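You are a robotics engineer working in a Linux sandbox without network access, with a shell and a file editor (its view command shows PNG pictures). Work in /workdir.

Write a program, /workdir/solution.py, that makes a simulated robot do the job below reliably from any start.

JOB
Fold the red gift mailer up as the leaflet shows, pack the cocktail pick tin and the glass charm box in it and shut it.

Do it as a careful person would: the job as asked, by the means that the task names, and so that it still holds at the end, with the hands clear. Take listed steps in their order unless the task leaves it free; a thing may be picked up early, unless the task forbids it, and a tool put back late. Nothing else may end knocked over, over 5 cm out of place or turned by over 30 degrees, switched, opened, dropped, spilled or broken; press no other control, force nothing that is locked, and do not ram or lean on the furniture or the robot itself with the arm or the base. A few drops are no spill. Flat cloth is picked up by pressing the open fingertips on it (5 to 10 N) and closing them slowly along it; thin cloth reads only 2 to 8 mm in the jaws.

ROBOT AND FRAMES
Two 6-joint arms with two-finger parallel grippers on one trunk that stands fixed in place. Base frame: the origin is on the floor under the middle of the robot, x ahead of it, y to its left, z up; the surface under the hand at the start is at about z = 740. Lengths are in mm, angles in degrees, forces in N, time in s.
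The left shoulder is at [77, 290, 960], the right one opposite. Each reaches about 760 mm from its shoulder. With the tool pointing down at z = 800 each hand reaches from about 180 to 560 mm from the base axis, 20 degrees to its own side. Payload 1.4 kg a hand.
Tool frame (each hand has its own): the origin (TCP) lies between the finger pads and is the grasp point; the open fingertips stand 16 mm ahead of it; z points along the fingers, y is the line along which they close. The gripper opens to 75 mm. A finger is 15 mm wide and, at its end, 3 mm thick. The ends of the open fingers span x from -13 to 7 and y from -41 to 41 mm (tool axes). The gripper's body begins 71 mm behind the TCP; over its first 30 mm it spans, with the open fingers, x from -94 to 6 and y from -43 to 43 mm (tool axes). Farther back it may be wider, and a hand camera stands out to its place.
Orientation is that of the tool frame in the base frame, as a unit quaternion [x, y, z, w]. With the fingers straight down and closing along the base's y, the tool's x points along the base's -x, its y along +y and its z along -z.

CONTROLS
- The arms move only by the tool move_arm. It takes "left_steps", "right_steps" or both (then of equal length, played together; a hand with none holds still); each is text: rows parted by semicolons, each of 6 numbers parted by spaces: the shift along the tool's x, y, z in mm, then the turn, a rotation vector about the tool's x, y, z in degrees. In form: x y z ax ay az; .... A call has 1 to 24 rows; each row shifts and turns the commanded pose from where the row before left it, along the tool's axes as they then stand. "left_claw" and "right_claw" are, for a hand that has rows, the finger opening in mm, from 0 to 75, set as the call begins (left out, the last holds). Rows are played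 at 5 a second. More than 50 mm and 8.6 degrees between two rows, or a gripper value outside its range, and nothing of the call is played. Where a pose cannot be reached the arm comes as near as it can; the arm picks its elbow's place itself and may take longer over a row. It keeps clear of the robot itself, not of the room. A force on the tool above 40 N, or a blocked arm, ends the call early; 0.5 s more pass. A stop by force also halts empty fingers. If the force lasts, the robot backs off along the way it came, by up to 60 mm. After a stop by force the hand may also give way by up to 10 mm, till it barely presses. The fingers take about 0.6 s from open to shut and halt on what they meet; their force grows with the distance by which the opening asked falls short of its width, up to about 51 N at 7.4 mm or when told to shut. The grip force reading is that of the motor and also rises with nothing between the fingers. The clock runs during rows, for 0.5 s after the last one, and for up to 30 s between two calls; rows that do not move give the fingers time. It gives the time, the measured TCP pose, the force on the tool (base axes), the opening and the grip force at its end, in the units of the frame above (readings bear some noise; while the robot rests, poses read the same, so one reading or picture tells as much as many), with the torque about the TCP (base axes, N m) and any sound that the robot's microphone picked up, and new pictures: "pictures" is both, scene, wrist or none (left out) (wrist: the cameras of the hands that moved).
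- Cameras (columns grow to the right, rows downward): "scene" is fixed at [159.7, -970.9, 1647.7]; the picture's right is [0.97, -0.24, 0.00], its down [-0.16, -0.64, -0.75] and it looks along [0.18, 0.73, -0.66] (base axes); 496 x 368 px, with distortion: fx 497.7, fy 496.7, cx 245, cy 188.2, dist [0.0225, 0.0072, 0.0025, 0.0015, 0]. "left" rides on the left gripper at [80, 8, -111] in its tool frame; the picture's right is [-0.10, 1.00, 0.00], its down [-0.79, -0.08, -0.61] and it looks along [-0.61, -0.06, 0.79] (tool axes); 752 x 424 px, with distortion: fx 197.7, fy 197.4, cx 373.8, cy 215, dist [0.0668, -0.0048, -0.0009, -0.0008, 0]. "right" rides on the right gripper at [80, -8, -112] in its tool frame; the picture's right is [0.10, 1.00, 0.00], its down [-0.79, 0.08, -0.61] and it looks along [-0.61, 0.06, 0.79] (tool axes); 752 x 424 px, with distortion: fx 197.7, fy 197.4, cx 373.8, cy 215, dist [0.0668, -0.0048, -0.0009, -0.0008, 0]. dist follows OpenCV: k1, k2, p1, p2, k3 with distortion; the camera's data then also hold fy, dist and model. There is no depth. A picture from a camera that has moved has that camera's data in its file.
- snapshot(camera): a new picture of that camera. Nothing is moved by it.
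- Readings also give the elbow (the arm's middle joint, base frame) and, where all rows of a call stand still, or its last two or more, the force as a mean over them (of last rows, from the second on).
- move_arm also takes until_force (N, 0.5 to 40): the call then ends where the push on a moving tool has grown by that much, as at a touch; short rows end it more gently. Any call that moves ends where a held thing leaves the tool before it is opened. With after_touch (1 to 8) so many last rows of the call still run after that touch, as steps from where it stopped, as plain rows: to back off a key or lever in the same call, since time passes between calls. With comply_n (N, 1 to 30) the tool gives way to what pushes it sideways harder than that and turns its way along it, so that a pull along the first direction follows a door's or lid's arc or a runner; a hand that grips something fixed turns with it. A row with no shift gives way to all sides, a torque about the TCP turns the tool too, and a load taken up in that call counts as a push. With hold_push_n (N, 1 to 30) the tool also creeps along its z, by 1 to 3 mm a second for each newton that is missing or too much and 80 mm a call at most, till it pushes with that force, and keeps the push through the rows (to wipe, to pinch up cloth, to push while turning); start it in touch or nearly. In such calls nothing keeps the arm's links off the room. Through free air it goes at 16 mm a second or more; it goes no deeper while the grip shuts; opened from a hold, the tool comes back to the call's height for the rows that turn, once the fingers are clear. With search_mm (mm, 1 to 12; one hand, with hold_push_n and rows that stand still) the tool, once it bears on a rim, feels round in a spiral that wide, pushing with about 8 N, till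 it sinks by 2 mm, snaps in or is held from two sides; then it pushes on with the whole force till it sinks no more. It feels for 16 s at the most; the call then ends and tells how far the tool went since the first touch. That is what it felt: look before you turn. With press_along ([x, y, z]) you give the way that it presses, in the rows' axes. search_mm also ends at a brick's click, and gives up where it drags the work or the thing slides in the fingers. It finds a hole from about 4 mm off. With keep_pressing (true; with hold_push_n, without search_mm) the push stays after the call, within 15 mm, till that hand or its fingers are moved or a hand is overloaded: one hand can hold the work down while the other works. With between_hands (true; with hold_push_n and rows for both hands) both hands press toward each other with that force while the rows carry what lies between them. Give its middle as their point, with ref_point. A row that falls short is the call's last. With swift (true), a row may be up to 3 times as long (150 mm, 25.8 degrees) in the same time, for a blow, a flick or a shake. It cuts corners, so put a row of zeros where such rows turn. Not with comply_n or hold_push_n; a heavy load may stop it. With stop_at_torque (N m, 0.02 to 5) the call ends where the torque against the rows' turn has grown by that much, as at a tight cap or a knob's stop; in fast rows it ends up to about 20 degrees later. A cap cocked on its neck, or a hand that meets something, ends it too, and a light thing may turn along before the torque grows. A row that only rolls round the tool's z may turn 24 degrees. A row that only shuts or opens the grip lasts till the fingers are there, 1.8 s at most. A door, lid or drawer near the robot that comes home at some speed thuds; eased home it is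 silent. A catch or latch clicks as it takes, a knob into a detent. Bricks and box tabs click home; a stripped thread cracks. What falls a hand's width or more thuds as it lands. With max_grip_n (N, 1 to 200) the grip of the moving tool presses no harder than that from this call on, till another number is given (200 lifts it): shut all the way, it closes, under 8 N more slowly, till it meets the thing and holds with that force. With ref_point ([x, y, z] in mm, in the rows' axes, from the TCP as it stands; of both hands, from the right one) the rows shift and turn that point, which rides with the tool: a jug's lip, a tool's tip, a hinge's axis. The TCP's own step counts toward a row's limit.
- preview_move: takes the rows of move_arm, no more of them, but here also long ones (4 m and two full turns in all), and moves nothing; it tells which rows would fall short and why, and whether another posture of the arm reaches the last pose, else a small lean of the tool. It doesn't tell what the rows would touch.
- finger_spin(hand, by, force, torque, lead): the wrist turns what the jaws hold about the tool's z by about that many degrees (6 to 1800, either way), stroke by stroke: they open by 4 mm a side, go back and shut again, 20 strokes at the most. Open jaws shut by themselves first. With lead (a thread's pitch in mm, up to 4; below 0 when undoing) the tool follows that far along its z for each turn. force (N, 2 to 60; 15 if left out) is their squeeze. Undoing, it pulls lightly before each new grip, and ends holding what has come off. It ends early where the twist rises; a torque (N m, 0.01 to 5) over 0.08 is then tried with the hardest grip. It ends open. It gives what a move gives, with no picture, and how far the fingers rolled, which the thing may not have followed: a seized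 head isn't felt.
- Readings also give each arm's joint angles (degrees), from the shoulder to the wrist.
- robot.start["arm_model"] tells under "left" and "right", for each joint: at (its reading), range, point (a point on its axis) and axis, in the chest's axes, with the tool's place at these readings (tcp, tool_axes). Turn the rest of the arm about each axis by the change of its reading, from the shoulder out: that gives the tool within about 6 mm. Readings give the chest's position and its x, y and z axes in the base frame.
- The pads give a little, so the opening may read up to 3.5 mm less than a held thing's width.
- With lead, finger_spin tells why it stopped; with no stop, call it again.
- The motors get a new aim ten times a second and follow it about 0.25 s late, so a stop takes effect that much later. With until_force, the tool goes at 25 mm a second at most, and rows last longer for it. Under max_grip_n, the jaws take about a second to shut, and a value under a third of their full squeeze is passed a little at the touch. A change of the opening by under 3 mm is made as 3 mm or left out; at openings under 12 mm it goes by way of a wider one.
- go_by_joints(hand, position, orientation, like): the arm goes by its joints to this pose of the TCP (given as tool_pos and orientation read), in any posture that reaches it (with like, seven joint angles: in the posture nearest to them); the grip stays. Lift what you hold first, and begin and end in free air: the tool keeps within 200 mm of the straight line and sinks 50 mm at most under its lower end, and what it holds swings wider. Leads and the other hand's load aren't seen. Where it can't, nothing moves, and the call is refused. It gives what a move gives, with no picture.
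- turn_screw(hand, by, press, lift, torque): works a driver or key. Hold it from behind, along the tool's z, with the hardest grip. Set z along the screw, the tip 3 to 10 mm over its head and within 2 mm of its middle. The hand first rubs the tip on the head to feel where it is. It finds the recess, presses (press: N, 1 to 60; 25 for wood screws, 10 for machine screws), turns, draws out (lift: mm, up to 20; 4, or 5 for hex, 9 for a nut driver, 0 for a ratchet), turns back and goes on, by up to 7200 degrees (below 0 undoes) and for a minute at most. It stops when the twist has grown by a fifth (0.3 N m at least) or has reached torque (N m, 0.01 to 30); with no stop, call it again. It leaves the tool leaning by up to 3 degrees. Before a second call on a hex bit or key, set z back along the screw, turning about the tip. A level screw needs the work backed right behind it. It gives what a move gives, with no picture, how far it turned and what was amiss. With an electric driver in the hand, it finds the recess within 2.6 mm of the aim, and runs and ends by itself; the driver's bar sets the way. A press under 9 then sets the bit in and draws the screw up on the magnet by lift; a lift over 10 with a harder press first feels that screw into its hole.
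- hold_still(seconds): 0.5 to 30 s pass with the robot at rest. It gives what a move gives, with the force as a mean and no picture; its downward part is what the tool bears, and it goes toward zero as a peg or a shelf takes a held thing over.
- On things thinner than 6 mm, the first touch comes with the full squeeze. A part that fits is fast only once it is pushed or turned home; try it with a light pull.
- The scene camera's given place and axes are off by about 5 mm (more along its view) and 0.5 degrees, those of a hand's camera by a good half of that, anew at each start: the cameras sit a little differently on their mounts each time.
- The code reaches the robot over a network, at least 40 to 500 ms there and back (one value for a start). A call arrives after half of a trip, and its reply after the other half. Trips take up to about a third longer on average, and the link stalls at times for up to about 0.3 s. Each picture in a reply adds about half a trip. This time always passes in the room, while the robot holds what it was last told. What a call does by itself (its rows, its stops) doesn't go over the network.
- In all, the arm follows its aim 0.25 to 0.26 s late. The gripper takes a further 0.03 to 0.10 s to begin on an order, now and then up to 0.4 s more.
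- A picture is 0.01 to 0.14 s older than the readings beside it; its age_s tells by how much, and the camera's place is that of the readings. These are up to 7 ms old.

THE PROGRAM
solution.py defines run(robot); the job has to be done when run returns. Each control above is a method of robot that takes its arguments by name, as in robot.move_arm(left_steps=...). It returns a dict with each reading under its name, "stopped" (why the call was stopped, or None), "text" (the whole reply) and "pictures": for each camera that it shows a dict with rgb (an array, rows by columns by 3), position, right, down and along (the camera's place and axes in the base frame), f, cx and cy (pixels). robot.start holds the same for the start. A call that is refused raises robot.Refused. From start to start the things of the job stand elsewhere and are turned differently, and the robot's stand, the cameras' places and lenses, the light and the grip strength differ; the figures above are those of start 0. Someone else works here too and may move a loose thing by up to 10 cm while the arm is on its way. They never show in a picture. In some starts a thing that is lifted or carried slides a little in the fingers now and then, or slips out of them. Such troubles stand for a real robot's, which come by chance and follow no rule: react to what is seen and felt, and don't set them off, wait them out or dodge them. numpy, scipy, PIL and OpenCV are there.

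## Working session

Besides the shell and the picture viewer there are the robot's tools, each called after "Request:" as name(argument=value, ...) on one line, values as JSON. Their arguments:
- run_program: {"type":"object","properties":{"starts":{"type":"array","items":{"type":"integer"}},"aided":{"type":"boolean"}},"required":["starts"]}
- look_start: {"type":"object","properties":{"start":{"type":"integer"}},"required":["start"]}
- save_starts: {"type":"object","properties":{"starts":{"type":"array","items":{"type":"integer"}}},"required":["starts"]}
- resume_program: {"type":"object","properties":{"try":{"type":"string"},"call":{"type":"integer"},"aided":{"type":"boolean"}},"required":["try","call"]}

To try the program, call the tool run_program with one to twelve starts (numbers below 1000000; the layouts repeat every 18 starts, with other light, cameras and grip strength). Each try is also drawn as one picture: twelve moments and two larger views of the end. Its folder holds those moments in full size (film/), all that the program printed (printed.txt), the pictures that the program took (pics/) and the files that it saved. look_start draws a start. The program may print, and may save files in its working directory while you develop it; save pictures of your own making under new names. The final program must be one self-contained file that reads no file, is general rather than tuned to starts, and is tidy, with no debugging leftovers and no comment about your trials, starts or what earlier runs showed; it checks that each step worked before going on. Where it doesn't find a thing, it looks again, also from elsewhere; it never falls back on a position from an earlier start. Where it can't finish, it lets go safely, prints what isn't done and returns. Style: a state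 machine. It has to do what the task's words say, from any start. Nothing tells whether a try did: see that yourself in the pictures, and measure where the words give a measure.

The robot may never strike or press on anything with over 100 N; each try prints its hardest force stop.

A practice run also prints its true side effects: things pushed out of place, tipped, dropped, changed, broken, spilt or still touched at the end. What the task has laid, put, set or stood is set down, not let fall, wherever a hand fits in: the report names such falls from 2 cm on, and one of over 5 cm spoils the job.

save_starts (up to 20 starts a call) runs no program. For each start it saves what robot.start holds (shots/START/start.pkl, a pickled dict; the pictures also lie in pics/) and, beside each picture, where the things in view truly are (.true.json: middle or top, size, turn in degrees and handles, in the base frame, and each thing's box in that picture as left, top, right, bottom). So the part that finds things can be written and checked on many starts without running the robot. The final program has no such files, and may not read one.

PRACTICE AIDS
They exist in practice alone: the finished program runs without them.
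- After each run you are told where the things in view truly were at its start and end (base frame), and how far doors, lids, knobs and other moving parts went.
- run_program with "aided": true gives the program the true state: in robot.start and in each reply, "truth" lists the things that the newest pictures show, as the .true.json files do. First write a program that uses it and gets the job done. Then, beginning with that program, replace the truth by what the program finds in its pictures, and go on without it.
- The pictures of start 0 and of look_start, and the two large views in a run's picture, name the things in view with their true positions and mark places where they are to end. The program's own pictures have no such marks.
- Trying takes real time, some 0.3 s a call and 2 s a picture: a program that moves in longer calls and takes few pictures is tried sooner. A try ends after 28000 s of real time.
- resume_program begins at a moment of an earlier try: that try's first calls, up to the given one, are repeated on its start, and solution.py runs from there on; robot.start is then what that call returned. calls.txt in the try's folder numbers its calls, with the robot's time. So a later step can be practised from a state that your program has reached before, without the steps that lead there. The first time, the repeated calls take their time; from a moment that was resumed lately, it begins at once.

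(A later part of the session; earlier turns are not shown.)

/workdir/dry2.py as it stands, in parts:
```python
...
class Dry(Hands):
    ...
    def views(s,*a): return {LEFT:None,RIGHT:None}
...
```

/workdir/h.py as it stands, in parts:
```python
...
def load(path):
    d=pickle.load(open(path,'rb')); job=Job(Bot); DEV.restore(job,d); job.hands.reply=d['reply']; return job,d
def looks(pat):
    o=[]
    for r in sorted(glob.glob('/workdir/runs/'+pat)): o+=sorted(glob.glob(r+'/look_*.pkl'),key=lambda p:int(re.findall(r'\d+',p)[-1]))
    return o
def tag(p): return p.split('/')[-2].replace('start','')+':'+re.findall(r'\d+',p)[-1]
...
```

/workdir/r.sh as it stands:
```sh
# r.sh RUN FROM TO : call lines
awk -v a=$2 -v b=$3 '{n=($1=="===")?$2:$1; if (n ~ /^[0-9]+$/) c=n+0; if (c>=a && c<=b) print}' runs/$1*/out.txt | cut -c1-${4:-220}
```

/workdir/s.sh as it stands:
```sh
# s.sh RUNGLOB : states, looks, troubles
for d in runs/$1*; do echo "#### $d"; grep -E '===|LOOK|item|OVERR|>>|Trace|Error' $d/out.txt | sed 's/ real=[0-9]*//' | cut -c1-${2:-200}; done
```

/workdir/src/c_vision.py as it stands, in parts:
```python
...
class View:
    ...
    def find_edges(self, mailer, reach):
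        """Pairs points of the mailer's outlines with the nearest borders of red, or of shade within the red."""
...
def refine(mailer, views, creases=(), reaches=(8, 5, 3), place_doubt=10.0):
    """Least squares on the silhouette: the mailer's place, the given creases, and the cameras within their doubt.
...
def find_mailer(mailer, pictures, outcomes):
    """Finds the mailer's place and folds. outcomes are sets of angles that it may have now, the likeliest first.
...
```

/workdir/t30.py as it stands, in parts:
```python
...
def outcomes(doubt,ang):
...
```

```bash
cd /workdir && cat src/f_job.py src/z_dev.py
```

```text
# ------------------------------------------------------- the state machine

OTHER_VIEWS = (45, -40, 70)


def side_wall(side, outer, rim, inner):
    return {("outer", side): outer, ("rim", side): rim, ("inner", side): inner}


class Job:
    """Each state tests whether its step is done. If so it returns the next state; if not it acts and looks."""

    def __init__(self, robot):
        self.mailer = Mailer()
        self.angle = self.mailer.angle
        self.hands = Hands(robot, self.mailer)
        self.items = [Item("cocktail pick tin", "green", (115, 42, 18)), Item("glass charm box", "blue", (85, 52, 20))]
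        self.packed, self.locked, self.pressed_home = [], [], False
        self.tries = collections.Counter()
        self.outcomes = [{}]

    def run(self):
        state = self.find_blank
        state = DEV.begin(self, state)  #D
        try:
            while state:
                DEV.enter(self, state)  #D
                try:
                    state = state()
                except Trouble as trouble:
                    print(f"{state.__name__}: {trouble}")
                    self.recover()
        except Failure as failure:
            print(f"Not done: {failure} (state {state.__name__}; the steps after it are not done either).")
            self.clear_hands()
        else:
            print("The mailer is folded, packed and shut.")

    def attempt(self, what, most, *outcomes):
        """Counts a try, and notes the sets of angles that it may leave, the likeliest first."""
        self.tries[what] += 1
        if self.tries[what] > most:
            raise Failure(f"could not {what}")
        self.outcomes = [*outcomes, {}]

    def clear_hands(self):
        for _ in range(3):
            try:
                return self.hands.withdraw()
            except Trouble as trouble:
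                print(f"withdrawing: {trouble}")

    def recover(self):
        outcomes = self.outcomes[:-1]
        while True:
            self.attempt("get on after repeated troubles", 12)
            self.outcomes += outcomes
            self.clear_hands()
            try:
                return self.look()
            except Trouble as trouble:
                print(f"looking: {trouble}")

    # ---- seeing

    def look(self):
        """Finds the mailer's place and folds anew, from other places if need be, and the loose items."""
        self.angle["base"] = 0.0
        for shift in (0, *OTHER_VIEWS):
            self.hands.stand_by(shift)
            views = list(self.hands.views().values())
            DEV.before(self)  #D
            seen = find_mailer(self.mailer, views, self.outcomes) > 0.6
            seen = DEV.after(self, seen)  #D
            if seen:
                break
        else:
            raise Failure("the mailer is not to be seen")
        self.outcomes = [{}]
        for item in self.loose_items():
            item.seen = find_item(item, views, 130) or find_item(item, views, 600)

    def glance(self, creases=()):
        """Corrects the belief by the pictures of the last move, with the hands still at work."""
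        DEV.before(self)  #D
        refine(self.mailer, list(self.hands.views((3, 1.5)).values()), creases, (10, 6, 4, 3), 5)
        DEV.after(self, True)  #D

    def locate(self, item):
        """Makes sure that an item is in view, looking from other places if it is not."""
        for shift in OTHER_VIEWS:
            if not item.seen:
                self.hands.stand_by(shift)
                item.seen = find_item(item, list(self.hands.views().values()), 600)
        if not item.seen:
            raise Failure(f"the {item.name} is not to be seen")

    # ---- making room

    def loose_items(self):
        return [item for item in self.items if item not in self.packed]

    def move_aside(self, item):
        self.attempt(f"move the {item.name} aside", 6)
        self.hands.park(item)
        self.look()

    def make_ready(self, x, slack):
        """Clears the work place and brings the mailer to it, square and x from the robot. Tells if it acted."""
        for item in self.loose_items():
            if item.seen and abs(item.top()[:, 1]).min() < 270:
                self.move_aside(item)
                return True
        goal = vec(x, 0, -90)
        if (abs(self.mailer.place - goal) < slack).all():
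            return False
        self.attempt("bring the mailer to its place", 14)
        if max(self.angle["outer", side] for side in SIDES) > 10:
            self.hands.tow(goal)
        else:
            self.hands.drag(goal)
        self.look()
        return True

    # ---- the states, in the leaflet's order

    def find_blank(self):
        """Finds the blank in the scene picture and takes it as the mark for all three cameras."""
        self.attempt("find the blank", 4)
        if self.tries["find the blank"] > 1:
            self.hands.stand_by(OTHER_VIEWS[self.tries["find the blank"] - 2])
        views = self.hands.views()
        search(self.mailer, list(views.values()), "red", 300, range(-180, 180, 8), 6, 300)
        scene = views["scene"]
        scene.doubt = np.repeat((6, 0.5), 3)
        if refine(self.mailer, [scene], reaches=(10, 6, 4, 3), place_doubt=50)[0] < 0.7:
            return self.find_blank
        self.hands.scene = scene.axes, scene.eye
        self.hands.sight_both()
        self.hands.stand_by()
        if self.hands.blank_unmoved():
            self.hands.sight_both()
        self.hands.calibrate()
        self.look()
        for item in self.items:
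            self.locate(item)
        return self.calibrate

    def calibrate(self):
        if self.make_ready(278, (10, 20, 5)):
            return self.calibrate
        self.attempt("calibrate the arms", 3)
        earlier = list(self.hands.sightings)
        for side in SIDES:
            self.hands.tour(side)
        self.hands.stand_by()
        if not self.hands.blank_unmoved():
            self.hands.sightings = earlier
            self.look()
            return self.calibrate
        self.hands.sight_both()
        self.hands.calibrate()
        self.look()
        return self.lift_back_wall

    def lift_back_wall(self):
        if self.angle["back"] > 15:
            return self.crease_back_wall
        if not self.make_ready(278, (14, 25, 6)):
            self.attempt("lift the back wall", 6, {"back": 30})
            self.hands.flick_up_lid()
            self.look()
        return self.lift_back_wall

    def crease_back_wall(self):
        tries = self.tries["stand the back wall up"]
        if self.angle["back"] > (86, 86, 83, 75)[tries]:
            return self.lift_front_wall
        if not self.make_ready(350, (14, 25, 6)):
            self.attempt("stand the back wall up", 3, {"back": 85}, {"back": 60})
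            self.hands.crease_back_wall(147 + 3 * tries)
            self.look()
        return self.crease_back_wall

    def lift_front_wall(self):
        if self.angle["front"] > 28:
            return self.crease_front_wall
        if not self.make_ready(392, (16, 25, 6)):
            self.attempt("lift the front wall", 4, {"front": 45, "back": 68}, {"back": 68})
            self.hands.rock_back()
            self.angle.update(base=25, back=70)
            self.glance(["base", "back"])
            self.hands.raise_front_wall()
            self.look()
        return self.lift_front_wall

    def crease_front_wall(self):
        if self.angle["front"] > 75:
            return self.fold_ears
        if not self.make_ready(395, (25, 35, 9)):
            self.attempt("stand the front wall up", 3, {"front": 85})
            self.hands.crease_front_wall()
            self.look()
        return self.crease_front_wall

    def fold_ears(self):
        flat = [(ear, side) for ear in ("back ear", "front ear") for side in (RIGHT, LEFT)
                if self.angle[ear, side] < 60]
        if not flat:
            return self.lift_outer_walls
        if not self.make_ready(395, (25, 35, 9)):
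            ear, side = flat[0]
            self.attempt(f"fold the {NAME[side]} {ear} in", 3, {flat[0]: 88})
            if ear == "back ear":
                self.hands.fold_back_ear(side)
            else:
                self.hands.fold_front_ear(side)
            self.look()
        return self.fold_ears

    def lift_outer_walls(self):
        flat = [side for side in (RIGHT, LEFT) if self.angle["outer", side] < 13]
        if not flat:
            return self.lock_side_walls
        if not self.make_ready(400, (28, 40, 10)):
            side = flat[0]
            self.attempt(f"lift the {NAME[side]} outer wall", 4, {("outer", side): 22})
            self.hands.reach_under_side(side)
            self.hands.crease_outer_wall(side)
            self.look()
        return self.lift_outer_walls

    def lock_side_walls(self):
        loose = [side for side in (RIGHT, LEFT) if side not in self.locked]
        if not loose:
            return self.pack
        side = loose[0]
        presses = f"lock the {NAME[side]} inner wall"
        if self.angle["outer", side] > 78 and self.hands.clicks + self.tries[presses] >= 2:
            self.locked.append(side)
            self.hands.clicks = 0
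            return self.lock_side_walls
        if self.angle["outer", side] < 13:
            return self.lift_outer_walls
        if self.make_ready(400, (28, 40, 10)):
            return self.lock_side_walls
        outcomes = ({**side_wall(side, 90, 80, 99), "back": 87, "front": 90},
                    side_wall(side, 50, 38, 66), side_wall(side, 45, 5, 5))
        if self.angle["outer", side] <= 78:
            self.attempt(f"roll the {NAME[side]} inner wall in", 4, *outcomes)
            self.hands.clicks = self.tries[presses] = 0
            self.hands.hold_by_front_wall(-side, self.hands.pinch_front_wall(-side))
            self.hands.push_back_wall(side, (108, 86, 104) if self.locked else (56, 70, 82, 93, 78))
            self.hands.take_pictures()
            self.angle.update(back=86, front=90)
            self.glance(["back"])
            if self.angle["rim", side] + self.angle["inner", side] > 50:
                self.hands.roll_curled_wall(side)
            else:
                self.hands.roll_inner_wall(side)
            self.hands.seat_inner_wall(side)
            self.hands.release_front_wall(-side)
        else:
            self.attempt(presses, 2, *outcomes)
            self.hands.press_rim(side)
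        self.look()
        return self.lock_side_walls

    def pack(self):
        if not self.loose_items():
            return self.tuck_wings
        item, floor = self.loose_items()[0], THICK + sum(other.size[2] for other in self.packed)
        if share_in_box(item, floor, self.mailer, self.hands.views().values()) > 0.55:
            self.packed.append(item)
            return self.pack
        self.locate(item)
        if self.hands.grasp_of(item)[1] and self.tries[f"move the {item.name} aside"] < 4:
            self.move_aside(item)
        elif not self.make_ready(400, (28, 40, 10)):
            self.attempt(f"pack the {item.name}", 5)
            self.hands.stow(item, 12 - 4 * len(self.packed), floor)
            self.look()
        return self.pack

    def wings_tucked(self):
        return self.angle["lid"] > 20 and min(self.angle["wing", side] for side in SIDES) > 70

    def tuck_wings(self):
        if self.wings_tucked():
            return self.shut_lid
        if self.make_ready(400, (28, 40, 10)):
            return self.tuck_wings
        if self.angle["flap"] < 7:
            self.attempt("bend the tuck flap", 3, {"flap": 14})
            self.hands.crack_flap()
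        else:
            self.attempt("tuck the wings in", 4, {"lid": 49, "flap": 20, ("wing", LEFT): 88, ("wing", RIGHT): 88},
                         {"lid": 10, ("wing", LEFT): 43, ("wing", RIGHT): 43})
            self.hands.tuck_wings()
        self.look()
        return self.tuck_wings

    def shut_lid(self):
        shut = {"lid": 91, "flap": 88}
        if self.angle["lid"] > 79 and self.pressed_home:
            return None
        if not self.wings_tucked():
            return self.tuck_wings
        self.pressed_home = False
        sprung = {"lid": 22, "flap": 60, ("wing", LEFT): 45, ("wing", RIGHT): 45}
        if self.angle["lid"] > 70 and self.angle["flap"] > 80:
            self.attempt("press the lid home", 3, shut)
            self.pressed_home = self.hands.push_lid_home(self.angle["lid"], [(120, -15, 140), (4, -15, 115)])
        elif self.angle["lid"] < 43:
            self.attempt("lower the lid", 3, {"lid": 48}, sprung)
            self.hands.lower_lid(self.angle["lid"], approach=True)
        else:
            self.attempt("shut the lid", 5, shut, {"lid": 69, "flap": 42}, {"lid": 48, "flap": 60},
                         {"lid": 74, "flap": 102}, {"lid": 28, "flap": 62}, sprung)
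            self.pressed_home = self.hands.tuck_flap()
        self.look()
        return self.shut_lid


def run(robot):
    Job(robot).run()
import pickle, sys, os, time, traceback
np.set_printoptions(precision=1, suppress=True, linewidth=250)
TN={'front':'front wall','back':'back wall','lid':'lid','flap':'tuck flap'}
for _s in SIDES:
    for _a,_b in (('front ear','front ear'),('back ear','back ear'),('outer','outer wall'),('rim','wall top'),('inner','inner wall'),('wing','lid wing')): TN[_a,_s]=NAME[_s]+' '+_b
SH={k:({'front':'fw','back':'bw','lid':'l','flap':'tf'}[k] if isinstance(k,str) else NAME[k[1]][0]+{'front ear':'fe','back ear':'be','outer':'ow','rim':'wt','inner':'iw','wing':'lw'}[k[0]]) for k in TN}
class DEV:
    n=0; T={}; shown={}; out=None; RESUME={}; STOP=None; OVERRIDE=False; KEEP=True; job=None
    @staticmethod
    def log(*a):
        if DEV.out is None: DEV.out=open('out.txt','w')
        print(*a,file=DEV.out,flush=True)
    @staticmethod
    def take(r):
        for t in r.get('truth',[]): DEV.T[t['name'].replace('red gift mailer ','')]=dict(t,n=DEV.n)
    @staticmethod
    def tang(fresh=True): return {k:DEV.T[n]['now'] for k,n in TN.items() if n in DEV.T and (DEV.T[n]['n']==DEV.n or not fresh)}
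    @staticmethod
    def tplace():
        m=DEV.T.get('red gift mailer'); return None if m is None or m['n']!=DEV.n else vec(*m['centre'][:2],m['yaw'])
    @staticmethod
    def called(rig,control,args):
        DEV.n+=1; DEV.take(rig.reply); f=sys._getframe(2); w=[]
        while f and f.f_code.co_name!='run':
            if f.f_code.co_name not in ('go','call','settle','track','<dictcomp>'): w.append(f'{f.f_code.co_name}:{f.f_lineno}')
            f=f.f_back
        o=f"{DEV.n} {'<'.join(w[:2] if w[0].split(':')[0] in ('claw','lift','swing','pin','wait','slide','carry') else w[:1])}"; org,fr=rig.mailer.frame()
        for s,a in rig.arms.items():
            if a.name+'_steps' in args or control!='move_arm':
                t=rig.tip(s); o+=' %s(%.0f %.0f %.0f)e(%.0f %.0f %.0f)o%.0f'%(a.name[0].upper(),*t,*(t-fr.T@(a.aim[0]-org)),a.opening)
        for k,v in DEV.tang().items():
            if abs(v-DEV.shown.get(k,0))>=2.5: o+=' %s=%.0f'%(SH[k],v); DEV.shown[k]=v
        p=DEV.tplace()
        if p is not None:
            m=DEV.T['red gift mailer']; o+=' M(%.0f %.0f y%.0f%s)'%(*(fr.T@vec(*(p-rig.mailer.place)[:2],0))[:2],p[2]-rig.mailer.place[2],' t%d'%m['tilt'] if m['tilt'] else '')
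        ex=[l for l in rig.reply['text'].split('\n') if l and not l.startswith(('clock','left_','right_','chest','left joints allow','right joints allow','stops so far'))]
        DEV.log(o.replace('-0 ','0 ').replace('-0)','0)'),*(['>>',ex] if ex else []))
    @staticmethod
    def state(job):
        h=job.hands
        return dict(mailer=vars(job.mailer),items=[vars(i) for i in job.items],packed=[job.items.index(i) for i in job.packed],
            job={k:v for k,v in vars(job).items() if k not in ('mailer','angle','hands','items','packed')},
            hands={k:v for k,v in vars(h).items() if k not in ('robot','mailer','reply','arms')},arms={s:vars(a) for s,a in h.arms.items()},n=DEV.n,T=DEV.T,clock=h.reply['clock'])
    @staticmethod
    def restore(job,d):
        job.mailer.place=d['mailer']['place']; job.angle.update(d['mailer']['angle'])
        for i,v in zip(job.items,d['items']): vars(i).update(v)
        job.packed=[job.items[i] for i in d['packed']]; vars(job).update(d['job']); job.outcomes=d['job'].get('outcomes',[{}]); vars(job.hands).update(d['hands'])
        for s,a in job.hands.arms.items(): vars(a).update(d['arms'][s])
        DEV.n=d['n']; DEV.T=d['T']
    @staticmethod
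    def begin(job,state):
        DEV.job=job; DEV.t0=time.time(); DEV.take(job.hands.reply)
        if DEV.RESUME:
            d=pickle.load(open(DEV.RESUME['file'],'rb')); DEV.restore(job,d); DEV.log('resumed',DEV.RESUME,d['clock'],job.hands.reply['clock']); job.tries.clear()
            return getattr(job,DEV.RESUME.get('state') or d['state'])
        return state
    @staticmethod
    def enter(job,state):
        pickle.dump(dict(DEV.state(job),state=state.__name__),open(f'st_{DEV.n}.pkl','wb'))
        DEV.log(f'=== {DEV.n} {state.__name__} t={job.hands.reply["clock"]:.0f} real={time.time()-DEV.t0:.0f}',job.mailer.place,' '.join('%s=%.0f'%(SH[k],v) for k,v in DEV.tang(False).items() if abs(v)>2))
        if state.__name__==DEV.STOP: raise Failure('dev stop')
    @staticmethod
    def sighted(rig,side,view,share):
        a=rig.arms[side]; ax,eye=a.camera(a.mount(rig.reply['pictures'][a.name]),a.joints,a.calibration)
        DEV.log('  sight',a.name,'%.2f'%share,view.eye-eye,rotvec(view.axes@ax.T))
    @staticmethod
    def item(rig,item):
        t=DEV.T.get(item.name)
        if t and t['n']==DEV.n: DEV.log('  item',item.name,item.place,'err',item.place[:2]-t['centre'][:2],'%.0f'%((item.place[2]-t['yaw']+90)%180-90))
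    @staticmethod
    def before(job):
        if DEV.KEEP: pickle.dump(dict(DEV.state(job),reply=job.hands.reply,kind=sys._getframe(1).f_code.co_name,creases=sys._getframe(1).f_locals.get('creases')),open(f'look_{DEV.n}.pkl','wb'))
    @staticmethod
    def after(job,seen):
        p=DEV.tplace(); ta=DEV.tang(); m=job.mailer
        if p is None: DEV.log('  LOOK',seen,m.place,' '.join('%s=%.0f'%(SH[k],v) for k,v in m.angle.items() if k in SH and abs(v)>2)); return seen
        e=m.place-p; bad={k:v for k,v in ta.items() if abs(m.angle[k]-v)>4}
        DEV.log('  LOOK',seen,'est',' '.join('%s=%.0f'%(SH[k],m.angle[k]) for k in ('front','back','lid','flap') if abs(m.angle[k])>2),'err',e,' '.join('%s=%.0f/%.0f'%(SH[k],m.angle[k],v) for k,v in bad.items()),'base %.0f/%d'%(m.angle['base'],DEV.T['red gift mailer']['tilt']) if m.angle['base'] else '')
        if DEV.OVERRIDE:
            for k,v in bad.items():
                if abs(m.angle[k]-v)>6: m.angle[k]=v
            return True
        return seen
_run=run
def run(robot):
    try: _run(robot)
    except Exception: DEV.log(traceback.format_exc()); print(traceback.format_exc())
```

```bash
cd /workdir && sh s.sh 088_start39 220 | head -40; grep -n -E 'sight|calibration' runs/088_start39/out.txt | head -60
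```

```text
#### runs/088_start39
=== 0 find_blank t=0 [380.   0. -90.] 
  LOOK True est  err [-6.2 -2.1 -0.9]  
=== 2 calibrate t=5 [ 364.8   89.9 -125.9] 
  item glass charm box [ 423.5 -266.   -22. ] err [-14.5  -4. ] -5
  item glass charm box [ 423. -264.  -18.] err [-15.  -2.] -1
  LOOK True est  err [-6.3 -1.5 -0.8]  
=== 17 calibrate t=35 [ 364.7   90.5 -125.8] 
  LOOK True est  err [-8.7 -0.2 -0.7]  
=== 28 calibrate t=56 [281.3  13.8 -95.7] 
  LOOK True est  err [-8.7  0.  -1.1]  
=== 34 calibrate t=70 [278.3   5.  -92.1] 
  LOOK True est  err [-9.1 -0.  -1.1]  
=== 46 calibrate t=103 [277.9   5.  -92.1] 
  LOOK True est  err [-9.1  0.1 -1.1]  
=== 58 calibrate t=136 [277.9   5.1 -92.1] 
  LOOK True est  err [-9.  -0.  -1.1]  
=== 70 calibrate t=169 [278.    5.  -92.1] 
2:  sight left 1.00 [-18.2  -5.7  -6.4] [-1.6 -1.1  2.9]
3:  sight right 0.99 [-17.3  -5.3   2. ] [-1.9  1.2 -0. ]
5:calibration [-0.3 -0.7  1.3 -2.1 -1.   2.1  0.5  0.1  0.9  0.  -0.  -0. ] [-0.3 -0.1  0.4  1.8  0.9  0.1  0.1 -0.1 -0.1  0.  -0.   0. ] [15.2 -0.2 -0.4] [0.8 0.1]
50:  sight left 0.99 [-4.4  0.5 -3.7] [-0.7 -0.5 -0. ]
52:  sight left 0.95 [-11.8  -6.7   0.8] [-0.1 -0.2  0.2]
54:  sight left 0.93 [-3.7  3.6 -3.2] [ 0.1 -0.3  0.2]
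56:  sight left 0.85 [-3.  -1.5 -1.3] [-0.3 -0.5 -0.3]
59:  sight right 1.00 [-1.2 -2.1 -1.5] [ 0.4 -0.3  0.4]
61:  sight right 0.94 [-1.3  3.   2.2] [-0.7 -0.5  0. ]
63:  sight right 0.92 [-1.4  1.9 -1.2] [-0.4 -0.3  0.1]
65:  sight right 0.85 [-1.1  2.2 -1.6] [-0.3 -0.3 -0. ]
72:  sight left 0.99 [-4.9 -0.3 -2.9] [-0.6 -0.4  0. ]
74:  sight left 0.96 [-12.1  -6.1   0.8] [-0.1 -0.2  0.2]
76:  sight left 0.91 [-4.   3.6 -3.1] [ 0.1 -0.3  0.1]
78:  sight left 0.86 [-3.2 -1.5 -1.4] [-0.3 -0.5 -0.2]
81:  sight right 1.00 [-0.9 -1.4 -1.3] [ 0.2 -0.2  0.3]
83:  sight right 0.94 [-0.6  2.   1.9] [-0.6 -0.4  0. ]
85:  sight right 0.91 [-1.9  1.9 -1.6] [-0.4 -0.4  0. ]
87:  sight right 0.85 [-1.7  2.2 -1.5] [-0.3 -0.3 -0.1]
94:  sight left 0.99 [-5.   0.  -3.3] [-0.6 -0.5 -0.1]
96:  sight left 0.95 [-12.1  -6.4   0.7] [-0.1 -0.2  0.1]
98:  sight left 0.93 [-3.6  3.6 -3. ] [ 0.1 -0.3  0.1]
100:  sight left 0.86 [-3.1 -1.6 -1.5] [-0.3 -0.5 -0.2]
103:  sight right 1.00 [-1.6 -1.  -1.3] [ 0.2 -0.3  0.3]
105:  sight right 0.94 [-1.2  2.4  1.8] [-0.6 -0.5  0. ]
107:  sight right 0.91 [-1.7  1.8 -1.5] [-0.3 -0.4  0. ]
109:  sight right 0.85 [-1.5  2.4 -1.5] [-0.3 -0.3 -0.1]
```

View /workdir/runs/088_start39/film.png

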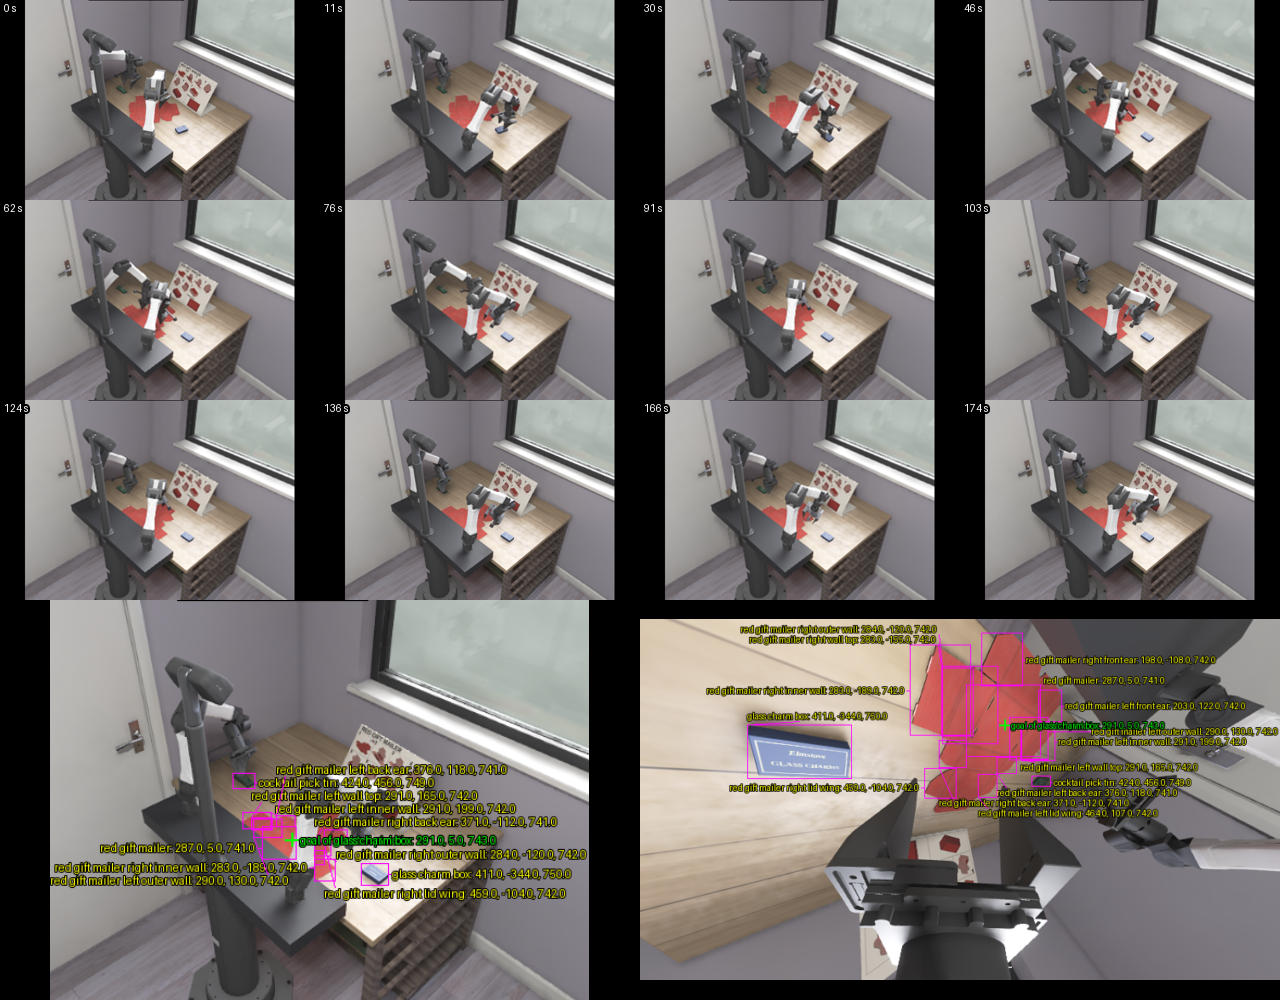

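```bash
cd /workdir && cat h.py; ls runs/088_start39; cat t34.py
```

```text
"""offline harness for looks"""
import pickle,glob,sys,re,os,numpy as np,cv2
src=''
for f in sorted(glob.glob('/workdir/src/[a-f]_*.py')): src+=open(f).read()+'\n\n'
src+=open('/workdir/src/z_dev.py').read()
exec(compile(src,'sol','exec'))
START=pickle.load(open('/workdir/shots/0/start.pkl','rb'))
class Bot:
    start=START
    class Refused(Exception): pass
def load(path):
    d=pickle.load(open(path,'rb')); job=Job(Bot); DEV.restore(job,d); job.hands.reply=d['reply']; return job,d
def looks(pat):
    o=[]
    for r in sorted(glob.glob('/workdir/runs/'+pat)): o+=sorted(glob.glob(r+'/look_*.pkl'),key=lambda p:int(re.findall(r'\d+',p)[-1]))
    return o
def tag(p): return p.split('/')[-2].replace('start','')+':'+re.findall(r'\d+',p)[-1]
def draw(job,d,views,scale=2,size=(330,260),raw=False):
    out=[]
    for k,v in views.items():
        img=d['reply']['pictures'][NAME.get(k,k)]['rgb'][...,::-1].copy(); s=scale*(2 if k=='scene' else 1)
        c=v.project(job.mailer.frame()[0]+40*Z); M=np.array([[s,0,size[0]*scale/2-s*c[0]],[0,s,size[1]*scale/2-s*c[1]]])
        img[cv2.morphologyEx(v.hidden,cv2.MORPH_GRADIENT,np.ones((2,2),np.uint8))>0]=(255,0,255)
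        im=cv2.warpAffine(img,M,(size[0]*scale,size[1]*scale),flags=cv2.INTER_CUBIC)
        if not raw:
            for o in job.mailer.outlines(v.eye):
                cv2.polylines(im,[np.int32((v.project(o)*s+M[:,2])*16)],True,(255,255,0),1,cv2.LINE_AA,4)
        out.append(im)
    return np.hstack(out)
from scipy.optimize import least_squares
def _centres():
    C={}
    for k,(p,_,_,o) in PANELS.items():
        o=np.array(o,float); C[k]=(o.min(0)+o.max(0))/2
    return C
CEN=_centres()
def truth(d):
    """complete truth: place, angles (fresh ones, the others fitted to the centres of fresh parts)"""
    T=d['T']; m=Mailer(); t=T.get('red gift mailer')
    if t is None: return None
    m.place=vec(*t['centre'][:2],t['yaw']); fresh=[k for k,n in TN.items() if n in T and T[n]['n']==d['n']]
    for k,n in TN.items(): m.angle[k]=T[n]['now'] if n in T else 0.0
    m.angle['base']=float(t['tilt']) if t['tilt']>4 else 0.0
    free=[k for k in TN if k not in fresh and any(hangs_on(f,k) for f in fresh)]
    old=vec(*[m.angle[k] for k in free])
    def res(x):
        for k,v in zip(free,x): m.angle[k]=v
        P=m.panels(); return np.concatenate([P[k][0]@vec(*CEN[k],0)+P[k][1]-T[TN[k]]['centre'] for k in fresh]+[0.02*(x-old)])
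    if free and not m.angle['base']:
        x=least_squares(res,old).x; x=np.where(abs(x-old)<3,old,x); res(x)
    m.sure=set(fresh+free); m.fresh=t['n']==d['n']
    return m
calls.txt
film
film.png
look_17.pkl
look_2.pkl
look_28.pkl
look_34.pkl
look_46.pkl
look_58.pkl
look_70.pkl
out.txt
pics
printed.txt
solution.py
st_0.pkl
st_17.pkl
st_2.pkl
st_28.pkl
st_34.pkl
st_46.pkl
st_58.pkl
st_70.pkl
from h import *
rows=[]
for p in sys.argv[2:]:
    r,n=p.split(':'); job,d=load(f"runs/{r.replace('_','_start')}/look_{n}.pkl"); V_=job.hands.views(); it=job.items[int(sys.argv[1])]; ims=[]
    for k,v in V_.items():
        img=d['reply']['pictures'][NAME.get(k,k)]['rgb'][...,::-1].copy(); c=v.project(vec(*d['T'][it.name]['centre']))
        s=3; M=np.array([[s,0,110-s*c[0]],[0,s,100-s*c[1]]])
        e=np.uint8(np.clip(v.evidence[it.colour],0,1)*255)
        ims.append(np.hstack([cv2.warpAffine(x,M,(220,200)) for x in (img,cv2.cvtColor(e,cv2.COLOR_GRAY2BGR))]))
    rows.append(np.hstack(ims+[ims[0]*0]*(3-len(ims))))
cv2.imwrite('v/a.png',np.vstack(rows))
```

```bash
cd /workdir && cat > t39.py <<'E'
from h import *
# scene-only and all-view shares at flat-blank looks
for p in looks('08[78]_start*'):
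    job,d=load(p)
    if d['kind']!='look' or job.angle['back']>5 or job.outcomes!=[{}] and list(job.outcomes[0]): continue
    m=job.mailer; views=job.hands.views()
    t=copy.deepcopy(m); s_all=find_mailer(t,list(job.hands.views().values()),[{}])
    if t.angle['back']>5: continue
    u=copy.deepcopy(t); s=refine(u,[job.hands.views()['scene']],reaches=(6,4,3))[0]
    w=job.hands.views()['scene'].find_edges(t,3)
    print(tag(p),'all %.2f scene %.2f'%(s_all,s),'n %.0f/%.0f'%(w[3].sum(),w[4]),u.place-t.place)
E
python3 t39.py 2>&1 | awk '{k=$1; sub(/:.*/,"",k); last[k]=$0} END{for(k in last) print last[k]}' | sort
```

```text
087_18:48 all 0.99 scene 1.00 n 103/105 [ 1.3 -0.1  0. ]
087_19:36 all 0.98 scene 1.00 n 106/107 [1.1 0.2 0. ]
087_20:35 all 0.99 scene 0.98 n 103/104 [ 1.1 -0.1  0. ]
087_21:45 all 0.98 scene 0.82 n 33/34 [ 2.6 -0.2  0.3]
087_22:36 all 0.99 scene 1.00 n 85/85 [ 0.8 -0.4  0. ]
087_23:34 all 0.99 scene 1.00 n 125/125 [ 0.5 -0.1  0. ]
087_24:49 all 0.98 scene 0.99 n 102/102 [ 1.3 -0.6 -0. ]
087_25:49 all 0.97 scene 0.97 n 115/120 [ 0.8 -0.4 -0. ]
087_26:48 all 0.99 scene 0.97 n 98/101 [ 1.  -0.4  0. ]
087_27:49 all 0.99 scene 1.00 n 125/125 [ 0.6  0.  -0. ]
087_28:61 all 0.99 scene 1.00 n 106/107 [ 0.6  0.3 -0. ]
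087_29:54 all 0.99 scene 1.00 n 133/133 [ 0.5  0.3 -0. ]
088_30:50 all 0.99 scene 0.99 n 107/108 [ 0.9  0.2 -0. ]
088_31:60 all 0.98 scene 0.99 n 111/113 [ 0.7 -0.   0. ]
088_32:40 all 0.98 scene 0.99 n 86/87 [0.5 0.2 0. ]
088_33:39 all 0.98 scene 0.96 n 102/105 [1.3 0.4 0. ]
088_34:52 all 0.88 scene 0.82 n 101/123 [ 0.7  0.2 -0. ]
088_35:54 all 0.99 scene 1.00 n 138/138 [0.7 0.  0. ]
088_36:46 all 0.99 scene 1.00 n 121/121 [ 1.1 -0.1 -0. ]
088_38:43 all 0.99 scene 1.00 n 135/135 [ 0.8 -0.1  0. ]
088_39:70 all 0.99 scene 0.37 n 15/16 [ 2.2 -0.2  0.1]
088_43:54 all 0.97 scene 0.96 n 131/137 [ 0.9  0.1 -0. ]
088_44:55 all 0.98 scene 0.97 n 84/86 [ 1.1  0.1 -0. ]
```

```bash
cd /workdir && sh s.sh 088_start36 200 | tail -24; sh r.sh 088_start36 338 362 200; sh s.sh 088_start34 200 | grep -A30 ' pack ' | head -50; ls runs/088_start36/pics | tail -30
```

```text
  LOOK True est fw=93 bw=89 err [ 3.2  1.1 -0.1] lbe=88/92 llw=0/5 
=== 290 lock_side_walls t=618 [410.2   0.1 -90.1] fw=90 bw=88 lfe=86 lbe=92 low=22 llw=5 rfe=90 rbe=90 row=90 rwt=79 riw=100
=== 290 lock_side_walls t=618 [410.2   0.1 -90.1] fw=90 bw=88 lfe=86 lbe=92 low=22 llw=5 rfe=90 rbe=90 row=90 rwt=79 riw=100
  LOOK True est fw=90 bw=87 err [3.7 0.5 0.4]  
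321 play:759 L(-89 3 24)e(0 3 1)o10 M(1 -3 y0) >> ['heard: click, click']
  LOOK True est fw=93 bw=89 err [3.  0.8 0.6]  
=== 328 lock_side_walls t=689 [419.   -0.2 -90.4] fw=89 bw=89 lfe=90 lbe=90 low=90 lwt=80 liw=99 llw=2 rfe=90 rbe=90 row=90 rwt=79 riw=100
=== 328 lock_side_walls t=689 [419.   -0.2 -90.4] fw=89 bw=89 lfe=90 lbe=90 low=90 lwt=80 liw=99 llw=2 rfe=90 rbe=90 row=90 rwt=79 riw=100
=== 328 pack t=689 [419.   -0.2 -90.4] fw=89 bw=89 lfe=90 lbe=90 low=90 lwt=80 liw=99 llw=2 rfe=90 rbe=90 row=90 rwt=79 riw=100
  item cocktail pick tin [364. 322.   7.] err [3. 2.] -1
  LOOK True est fw=93 bw=89 err [3.2 1.  0.6]  
=== 334 pack t=703 [419.2  -0.  -90.4] fw=89 bw=89 lfe=90 lbe=90 low=90 lwt=80 liw=99 llw=2 rfe=90 rbe=90 row=90 rwt=79 riw=100
  item cocktail pick tin [363.5 322.    7. ] err [2.5 2. ] -1
  LOOK True est fw=93 bw=89 err [2.9 1.2 0.6]  
=== 340 pack t=713 [418.9   0.2 -90.4] fw=89 bw=89 lfe=90 lbe=90 low=90 lwt=80 liw=99 llw=2 rfe=90 rbe=90 row=90 rwt=79 riw=100
  item cocktail pick tin [362. 322.   7.] err [1. 2.] -1
  LOOK True est fw=93 bw=89 err [3.1 0.9 0.6]  
=== 346 pack t=724 [419.1  -0.1 -90.4] fw=89 bw=89 lfe=90 lbe=90 low=90 lwt=80 liw=99 llw=2 rfe=90 rbe=90 row=90 rwt=79 riw=100
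  item cocktail pick tin [362. 322.   7.] err [1. 2.] -1
  LOOK True est fw=93 bw=89 err [3.1 1.1 0.6]  
=== 352 pack t=734 [419.1   0.1 -90.4] fw=89 bw=89 lfe=90 lbe=90 low=90 lwt=80 liw=99 llw=2 rfe=90 rbe=90 row=90 rwt=79 riw=100
  item cocktail pick tin [358.5 321.    7. ] err [-2.5  1. ] -1
  LOOK True est fw=93 bw=89 err [3.2 1.  0.6]  
=== 358 pack t=744 [419.2   0.  -90.4] fw=89 bw=89 lfe=90 lbe=90 low=90 lwt=80 liw=99 llw=2 rfe=90 rbe=90 row=90 rwt=79 riw=100
338 play:759 L(-322 -59 43)e(0 -1 0)o75 R(244 -48 150)e(0 0 0)o75 M(1 -3 y-1)
339 play:759 L(-322 -57 123)e(-1 2 3)o75 R(268 -46 183)e(1 1 0)o75 M(1 -3 y-1)
340 play:759 L(-246 -48 152)e(-2 3 2)o75 R(244 -47 152)e(-1 0 2)o75 M(1 -3 y-1)
  LOOK True est fw=93 bw=89 err [2.9 1.2 0.6]  
=== 340 pack t=713 real=1223 [418.9   0.2 -90.4] fw=89 bw=89 lfe=90 lbe=90 low=90 lwt=80 liw=99 llw=2 rfe=90 rbe=90 row=90 rwt=79 riw=100
341 play:759 L(-316 -61 86)e(1 0 1)o75 M(1 -3 y-1)
  item cocktail pick tin [362. 322.   7.] err [1. 2.] -1
342 play:759 L(-322 -58 42)e(0 1 2)o75 M(1 -3 y-1)
343 play:759 L(-323 -58 43)e(-2 0 1)o75 R(243 -48 152)e(-1 0 1)o75 M(1 -3 y-1)
344 play:759 L(-323 -58 43)e(-2 0 1)o75 R(243 -48 152)e(-1 0 0)o75 M(1 -3 y-1)
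345 play:759 L(-324 -56 122)e(-1 2 2)o75 R(268 -46 186)e(1 1 1)o75 M(1 -3 y-1)
346 play:759 L(-247 -49 152)e(-3 2 2)o75 R(244 -47 149)e(-1 0 -1)o75 M(1 -3 y-1)
  LOOK True est fw=93 bw=89 err [3.1 0.9 0.6]  
=== 346 pack t=724 real=1235 [419.1  -0.1 -90.4] fw=89 bw=89 lfe=90 lbe=90 low=90 lwt=80 liw=99 llw=2 rfe=90 rbe=90 row=90 rwt=79 riw=100
347 play:759 L(-316 -61 86)e(0 -1 1)o75 M(1 -3 y-1)
  item cocktail pick tin [362. 322.   7.] err [1. 2.] -1
348 play:759 L(-322 -59 42)e(-1 0 2)o75 M(1 -3 y-1)
349 play:759 L(-324 -60 43)e(-2 -1 1)o75 R(243 -47 149)e(-1 0 0)o75 M(1 -3 y-1)
350 play:759 L(-324 -60 43)e(-2 -1 0)o75 R(243 -48 148)e(-1 0 -1)o75 M(1 -3 y-1)
351 play:759 L(-326 -58 124)e(-2 2 4)o75 R(267 -45 180)e(1 3 -1)o75 M(1 -3 y-1)
352 play:759 L(-247 -49 152)e(-2 2 2)o75 R(244 -48 150)e(-1 0 0)o75 M(1 -3 y-1)
  LOOK True est fw=93 bw=89 err [3.1 1.1 0.6]  
=== 352 pack t=734 real=1247 [419.1   0.1 -90.4] fw=89 bw=89 lfe=90 lbe=90 low=90 lwt=80 liw=99 llw=2 rfe=90 rbe=90 row=90 rwt=79 riw=100
353 play:759 L(-316 -61 87)e(1 -1 2)o75 M(1 -3 y-1)
  item cocktail pick tin [358.5 321.    7. ] err [-2.5  1. ] -1
354 play:759 L(-321 -62 42)e(0 0 2)o75 M(1 -3 y-1)
355 play:759 L(-321 -63 42)e(0 -1 0)o75 R(243 -48 150)e(-1 0 0)o75 M(1 -3 y-1)
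356 play:759 L(-321 -63 42)e(0 0 0)o75 R(243 -48 150)e(-1 0 0)o75 M(1 -3 y-1)
357 play:759 L(-321 -61 123)e(0 2 3)o75 R(267 -45 182)e(2 3 0)o75 M(1 -3 y-1)
358 play:759 L(-247 -48 153)e(-3 2 3)o75 R(244 -48 151)e(-1 0 1)o75 M(1 -3 y-1)
  LOOK True est fw=93 bw=89 err [3.2 1.  0.6]  
=== 358 pack t=744 real=1258 [419.2   0.  -90.4] fw=89 bw=89 lfe=90 lbe=90 low=90 lwt=80 liw=99 llw=2 rfe=90 rbe=90 row=90 rwt=79 riw=100
359 play:759 L(-249 -48 154)e(-2 1 2)o75 R(244 -48 151)e(0 0 0)o75 M(1 -3 y-1)
360 play:759 L(-249 -48 154)e(-2 1 2)o75 R(244 -48 151)e(0 0 0)o75 M(1 -3 y-1)
361 play:759 L(-274 -47 189)e(-2 1 2)o75 R(268 -47 182)e(1 1 -1)o75 M(1 -3 y-1)
=== 358 pack t=772 [396.9   4.5 -90.6] fw=89 bw=89 lfe=90 lbe=90 low=90 lwt=81 liw=98 rfe=90 rbe=90 row=90 rwt=83 riw=96
  item cocktail pick tin [455. 404.   9.] err [-24.   9.] 1
  LOOK True est fw=93 bw=90 err [-10.9   6.4   1.3]  
=== 364 pack t=786 [397.1   4.4 -90.7] fw=89 bw=89 lfe=90 lbe=90 low=90 lwt=81 liw=98 rfe=90 rbe=90 row=90 rwt=83 riw=96
  item cocktail pick tin [455. 405.   9.] err [-24.  10.] 1
  LOOK True est fw=93 bw=90 err [-10.9   6.5   1.3]  
=== 370 pack t=797 [397.1   4.5 -90.7] fw=89 bw=89 lfe=90 lbe=90 low=90 lwt=81 liw=98 rfe=90 rbe=90 row=90 rwt=83 riw=96
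  item cocktail pick tin [461.  404.5   7. ] err [-18.    9.5] -1
  LOOK True est fw=93 bw=90 err [-10.9   6.4   1.4] fw=93/89 
=== 376 pack t=808 [397.1   4.4 -90.6] fw=89 bw=89 lfe=90 lbe=90 low=90 lwt=81 liw=98 rfe=90 rbe=90 row=90 rwt=83 riw=96
  item cocktail pick tin [460. 406.  13.] err [-19.  11.] 5
  item cocktail pick tin [454. 406.  15.] err [-25.  11.] 7
  LOOK True est fw=93 bw=90 err [-11.    6.6   1.4]  
=== 393 pack t=843 [397.    4.6 -90.6] fw=89 bw=89 lfe=90 lbe=90 low=90 lwt=81 liw=98 rfe=90 rbe=90 row=90 rwt=83 riw=96
=== 393 pack t=843 [397.    4.6 -90.6] fw=89 bw=89 lfe=90 lbe=90 low=90 lwt=81 liw=98 rfe=90 rbe=90 row=90 rwt=83 riw=96
  item glass charm box [ 397.5 -359.5   90. ] err [-2.5  2.5] 1
  item glass charm box [ 397. -360.   94.] err [-3.  2.] 5
  LOOK True est fw=93 bw=90 err [-11.    6.4   1.4]  
=== 409 pack t=875 [397.    4.4 -90.6] fw=89 bw=89 lfe=90 lbe=90 low=90 lwt=81 liw=98 rfe=90 rbe=90 row=90 rwt=83 riw=96
=== 409 pack t=875 [397.    4.4 -90.6] fw=89 bw=89 lfe=90 lbe=90 low=90 lwt=81 liw=98 rfe=90 rbe=90 row=90 rwt=83 riw=96
=== 409 tuck_wings t=875 [397.    4.4 -90.6] fw=89 bw=89 lfe=90 lbe=90 low=90 lwt=81 liw=98 rfe=90 rbe=90 row=90 rwt=83 riw=96
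  LOOK True est fw=93 bw=90 tf=14 err [-11.5   5.7   0.8]  
=== 417 tuck_wings t=898 [397.5   3.7 -91.2] fw=89 bw=89 tf=14 lfe=90 lbe=90 low=90 lwt=81 liw=98 rfe=90 rbe=90 row=90 rwt=83 riw=96
  LOOK True est fw=91 bw=94 l=47 tf=20 err [-11.5   5.4   1.3]  
=== 433 tuck_wings t=945 [401.5   2.4 -91.7] fw=89 bw=91 l=48 tf=20 lfe=90 lbe=90 low=90 lwt=81 liw=98 llw=88 rfe=90 rbe=90 row=90 rwt=83 riw=96 rlw=88
=== 433 shut_lid t=945 [401.5   2.4 -91.7] fw=89 bw=91 l=48 tf=20 lfe=90 lbe=90 low=90 lwt=81 liw=98 llw=88 rfe=90 rbe=90 row=90 rwt=83 riw=96 rlw=88
  LOOK True est fw=90 bw=91 l=59 tf=70 err [-11.6   5.2   1.2]  
=== 458 shut_lid t=997 [388.4   5.2 -91.8] fw=90 bw=91 l=57 tf=72 lfe=90 lbe=90 low=90 lwt=81 liw=98 llw=88 rfe=90 rbe=90 row=90 rwt=83 riw=96 rlw=88
  LOOK True est fw=91 bw=89 l=69 tf=102 err [-11.4   5.4   0.9]  
=== 480 shut_lid t=1040 [369.6   7.4 -95.1] fw=89 bw=91 l=66 tf=104 lfe=90 lbe=90 low=90 lwt=81 liw=98 llw=88 rfe=90 rbe=90 row=90 rwt=83 riw=96 rlw=88
  LOOK True [339.2   8.9 -94.7] fw=90 bw=91 l=87 tf=88 lfe=88 lbe=88 low=90 lwt=80 liw=99 llw=88 rfe=88 rbe=88 row=90 rwt=80 riw=99 rlw=88
=== 500 shut_lid t=1080 [339.2   8.9 -94.7] fw=89 bw=91 l=91 tf=88 lfe=90 lbe=90 low=90 lwt=81 liw=98 llw=89 rfe=90 rbe=90 row=90 rwt=83 riw=96 rlw=89
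  LOOK True [339.4   8.9 -95.5] fw=89 bw=91 l=91 tf=88 lfe=88 lbe=88 low=90 lwt=80 liw=99 llw=88 rfe=88 rbe=88 row=90 rwt=80 riw=99 rlw=88
=== 506 shut_lid t=1102 [339.4   8.9 -95.5] fw=89 bw=91 l=92 tf=88 lfe=90 lbe=90 low=90 lwt=81 liw=98 llw=89 rfe=90 rbe=90 row=90 rwt=83 riw=96 rlw=89
374_left.json
374_left.png
375_left.json
375_left.png
379_left.json
379_left.png
379_right.json
379_right.png
379_scene.json
379_scene.png
380_left.json
380_left.png
381_left.json
381_left.png
385_left.json
385_left.png
385_right.json
385_right.png
385_scene.json
385_scene.png
386_left.json
386_left.png
387_left.json
387_left.png
391_left.json
391_left.png
391_right.json
391_right.png
391_scene.json
391_scene.png
```

```bash
cd /workdir && cat > t40.py <<'E'
import cv2,glob,sys,numpy as np
out=[]
for r,fs in (('088_start36',None),('088_start34',None)):
    allp=sorted(glob.glob(f'runs/{r}/pics/*_left.png'))
    w=[p for p in allp if not glob.glob(p.replace('left','scene'))]
    print(r,w[-14:])
    w=w[-2:] if r.endswith('36') else [p for p in w if int(p.split('/')[-1][:3])>300][:2]
    out.append(np.hstack([cv2.imread(p)[40:400,120:640] for p in w]))
cv2.imwrite('v/a.png',np.vstack(out))
E
python3 t40.py
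```

```text
088_start36 ['runs/088_start36/pics/041_left.png', 'runs/088_start36/pics/042_left.png', 'runs/088_start36/pics/044_left.png', 'runs/088_start36/pics/045_left.png', 'runs/088_start36/pics/362_left.png', 'runs/088_start36/pics/363_left.png', 'runs/088_start36/pics/368_left.png', 'runs/088_start36/pics/369_left.png', 'runs/088_start36/pics/374_left.png', 'runs/088_start36/pics/375_left.png', 'runs/088_start36/pics/380_left.png', 'runs/088_start36/pics/381_left.png', 'runs/088_start36/pics/386_left.png', 'runs/088_start36/pics/387_left.png']
088_start34 ['runs/088_start34/pics/049_left.png', 'runs/088_start34/pics/050_left.png', 'runs/088_start34/pics/052_left.png', 'runs/088_start34/pics/053_left.png', 'runs/088_start34/pics/394_left.png', 'runs/088_start34/pics/395_left.png', 'runs/088_start34/pics/400_left.png', 'runs/088_start34/pics/401_left.png', 'runs/088_start34/pics/406_left.png', 'runs/088_start34/pics/407_left.png', 'runs/088_start34/pics/412_left.png', 'runs/088_start34/pics/413_left.png']
```

View /workdir/v/a.png

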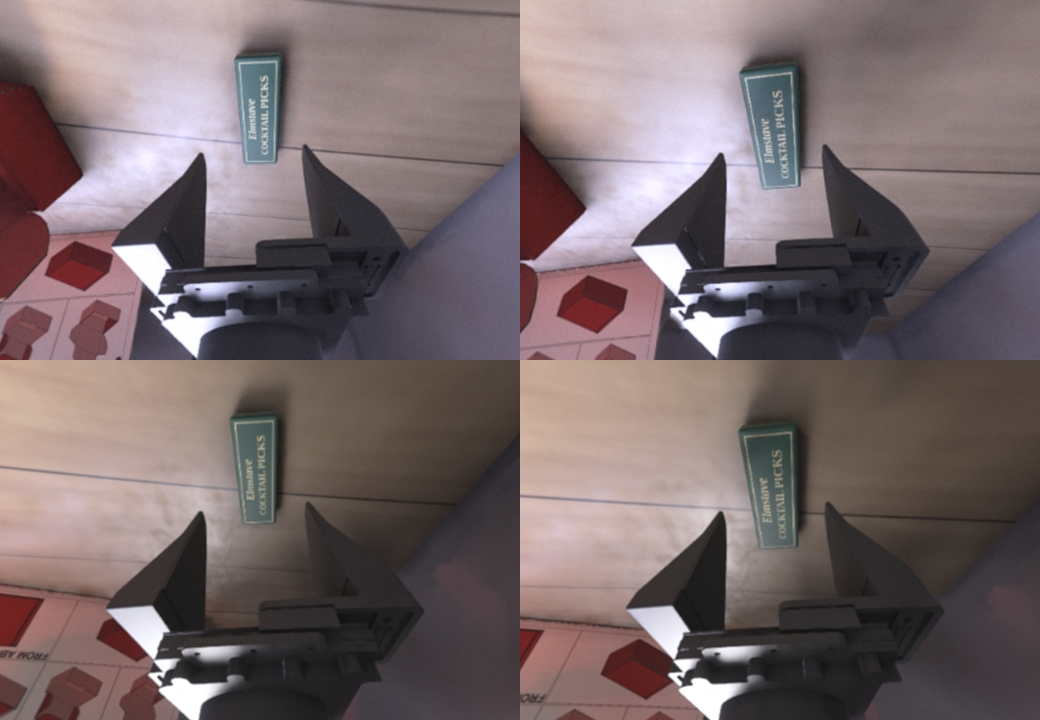

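```bash
cd /workdir && cat runs/088_start36/pics/363_left.json; echo; ls runs/088_start36/pics | head -12; cat t33.py; ls shots | tr '\n' ' '; sed -n 1,5p runs/088_start36/calls.txt | cut -c1-200
```

```text
{"position": [281.9, 321.0, 911.0], "right": [-0.0056, 0.9999, -0.016], "down": [0.7944, 0.0141, 0.6072], "along": [0.6073, -0.0093, -0.7944], "f": 197.7, "cx": 373.8, "cy": 215.0, "fy": 197.4, "dist": [0.0668, -0.0048, -0.0009, -0.0008, 0], "model": "radial", "age_s": 0.043}
000_left.json
000_left.png
000_right.json
000_right.png
000_scene.json
000_scene.png
001_left.json
001_left.png
001_right.json
001_right.png
001_scene.json
001_scene.png
from h import *
for run in sys.argv[1:]:
    o={0:[],1:[]}
    for p in looks(run)[::2]:
        job,d=load(p); m=truth(d)
        if d['kind']!='look': continue
        V_=job.hands.views(); views=list(V_.values())
        for k,it in enumerate(job.items):
            t=d['T'].get(it.name)
            if it in job.packed or not t: continue
            ok=find_item(it,views,130) or find_item(it,views,600)
            sh=search(it, views, it.colour, 2, [0], 1.5, 100)
            o[k].append('(%.0f %.0f %.0f)%d'%(*(it.place[:2]-t['centre'][:2]),(it.place[2]-t['yaw']+90)%180-90,sh*10) if ok else 'X%d'%(sh*10))
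    print(run); print(' '.join(o[0])); print(' '.join(o[1]))
0 1 10 11 12 13 14 15 16 17 2 3 4 5 6 7 8 9 1 2.8 s move_arm
2 4.8 s move_arm
3 8.2 s move_arm
4 9.6 s move_arm
5 10.5 s move_arm
```

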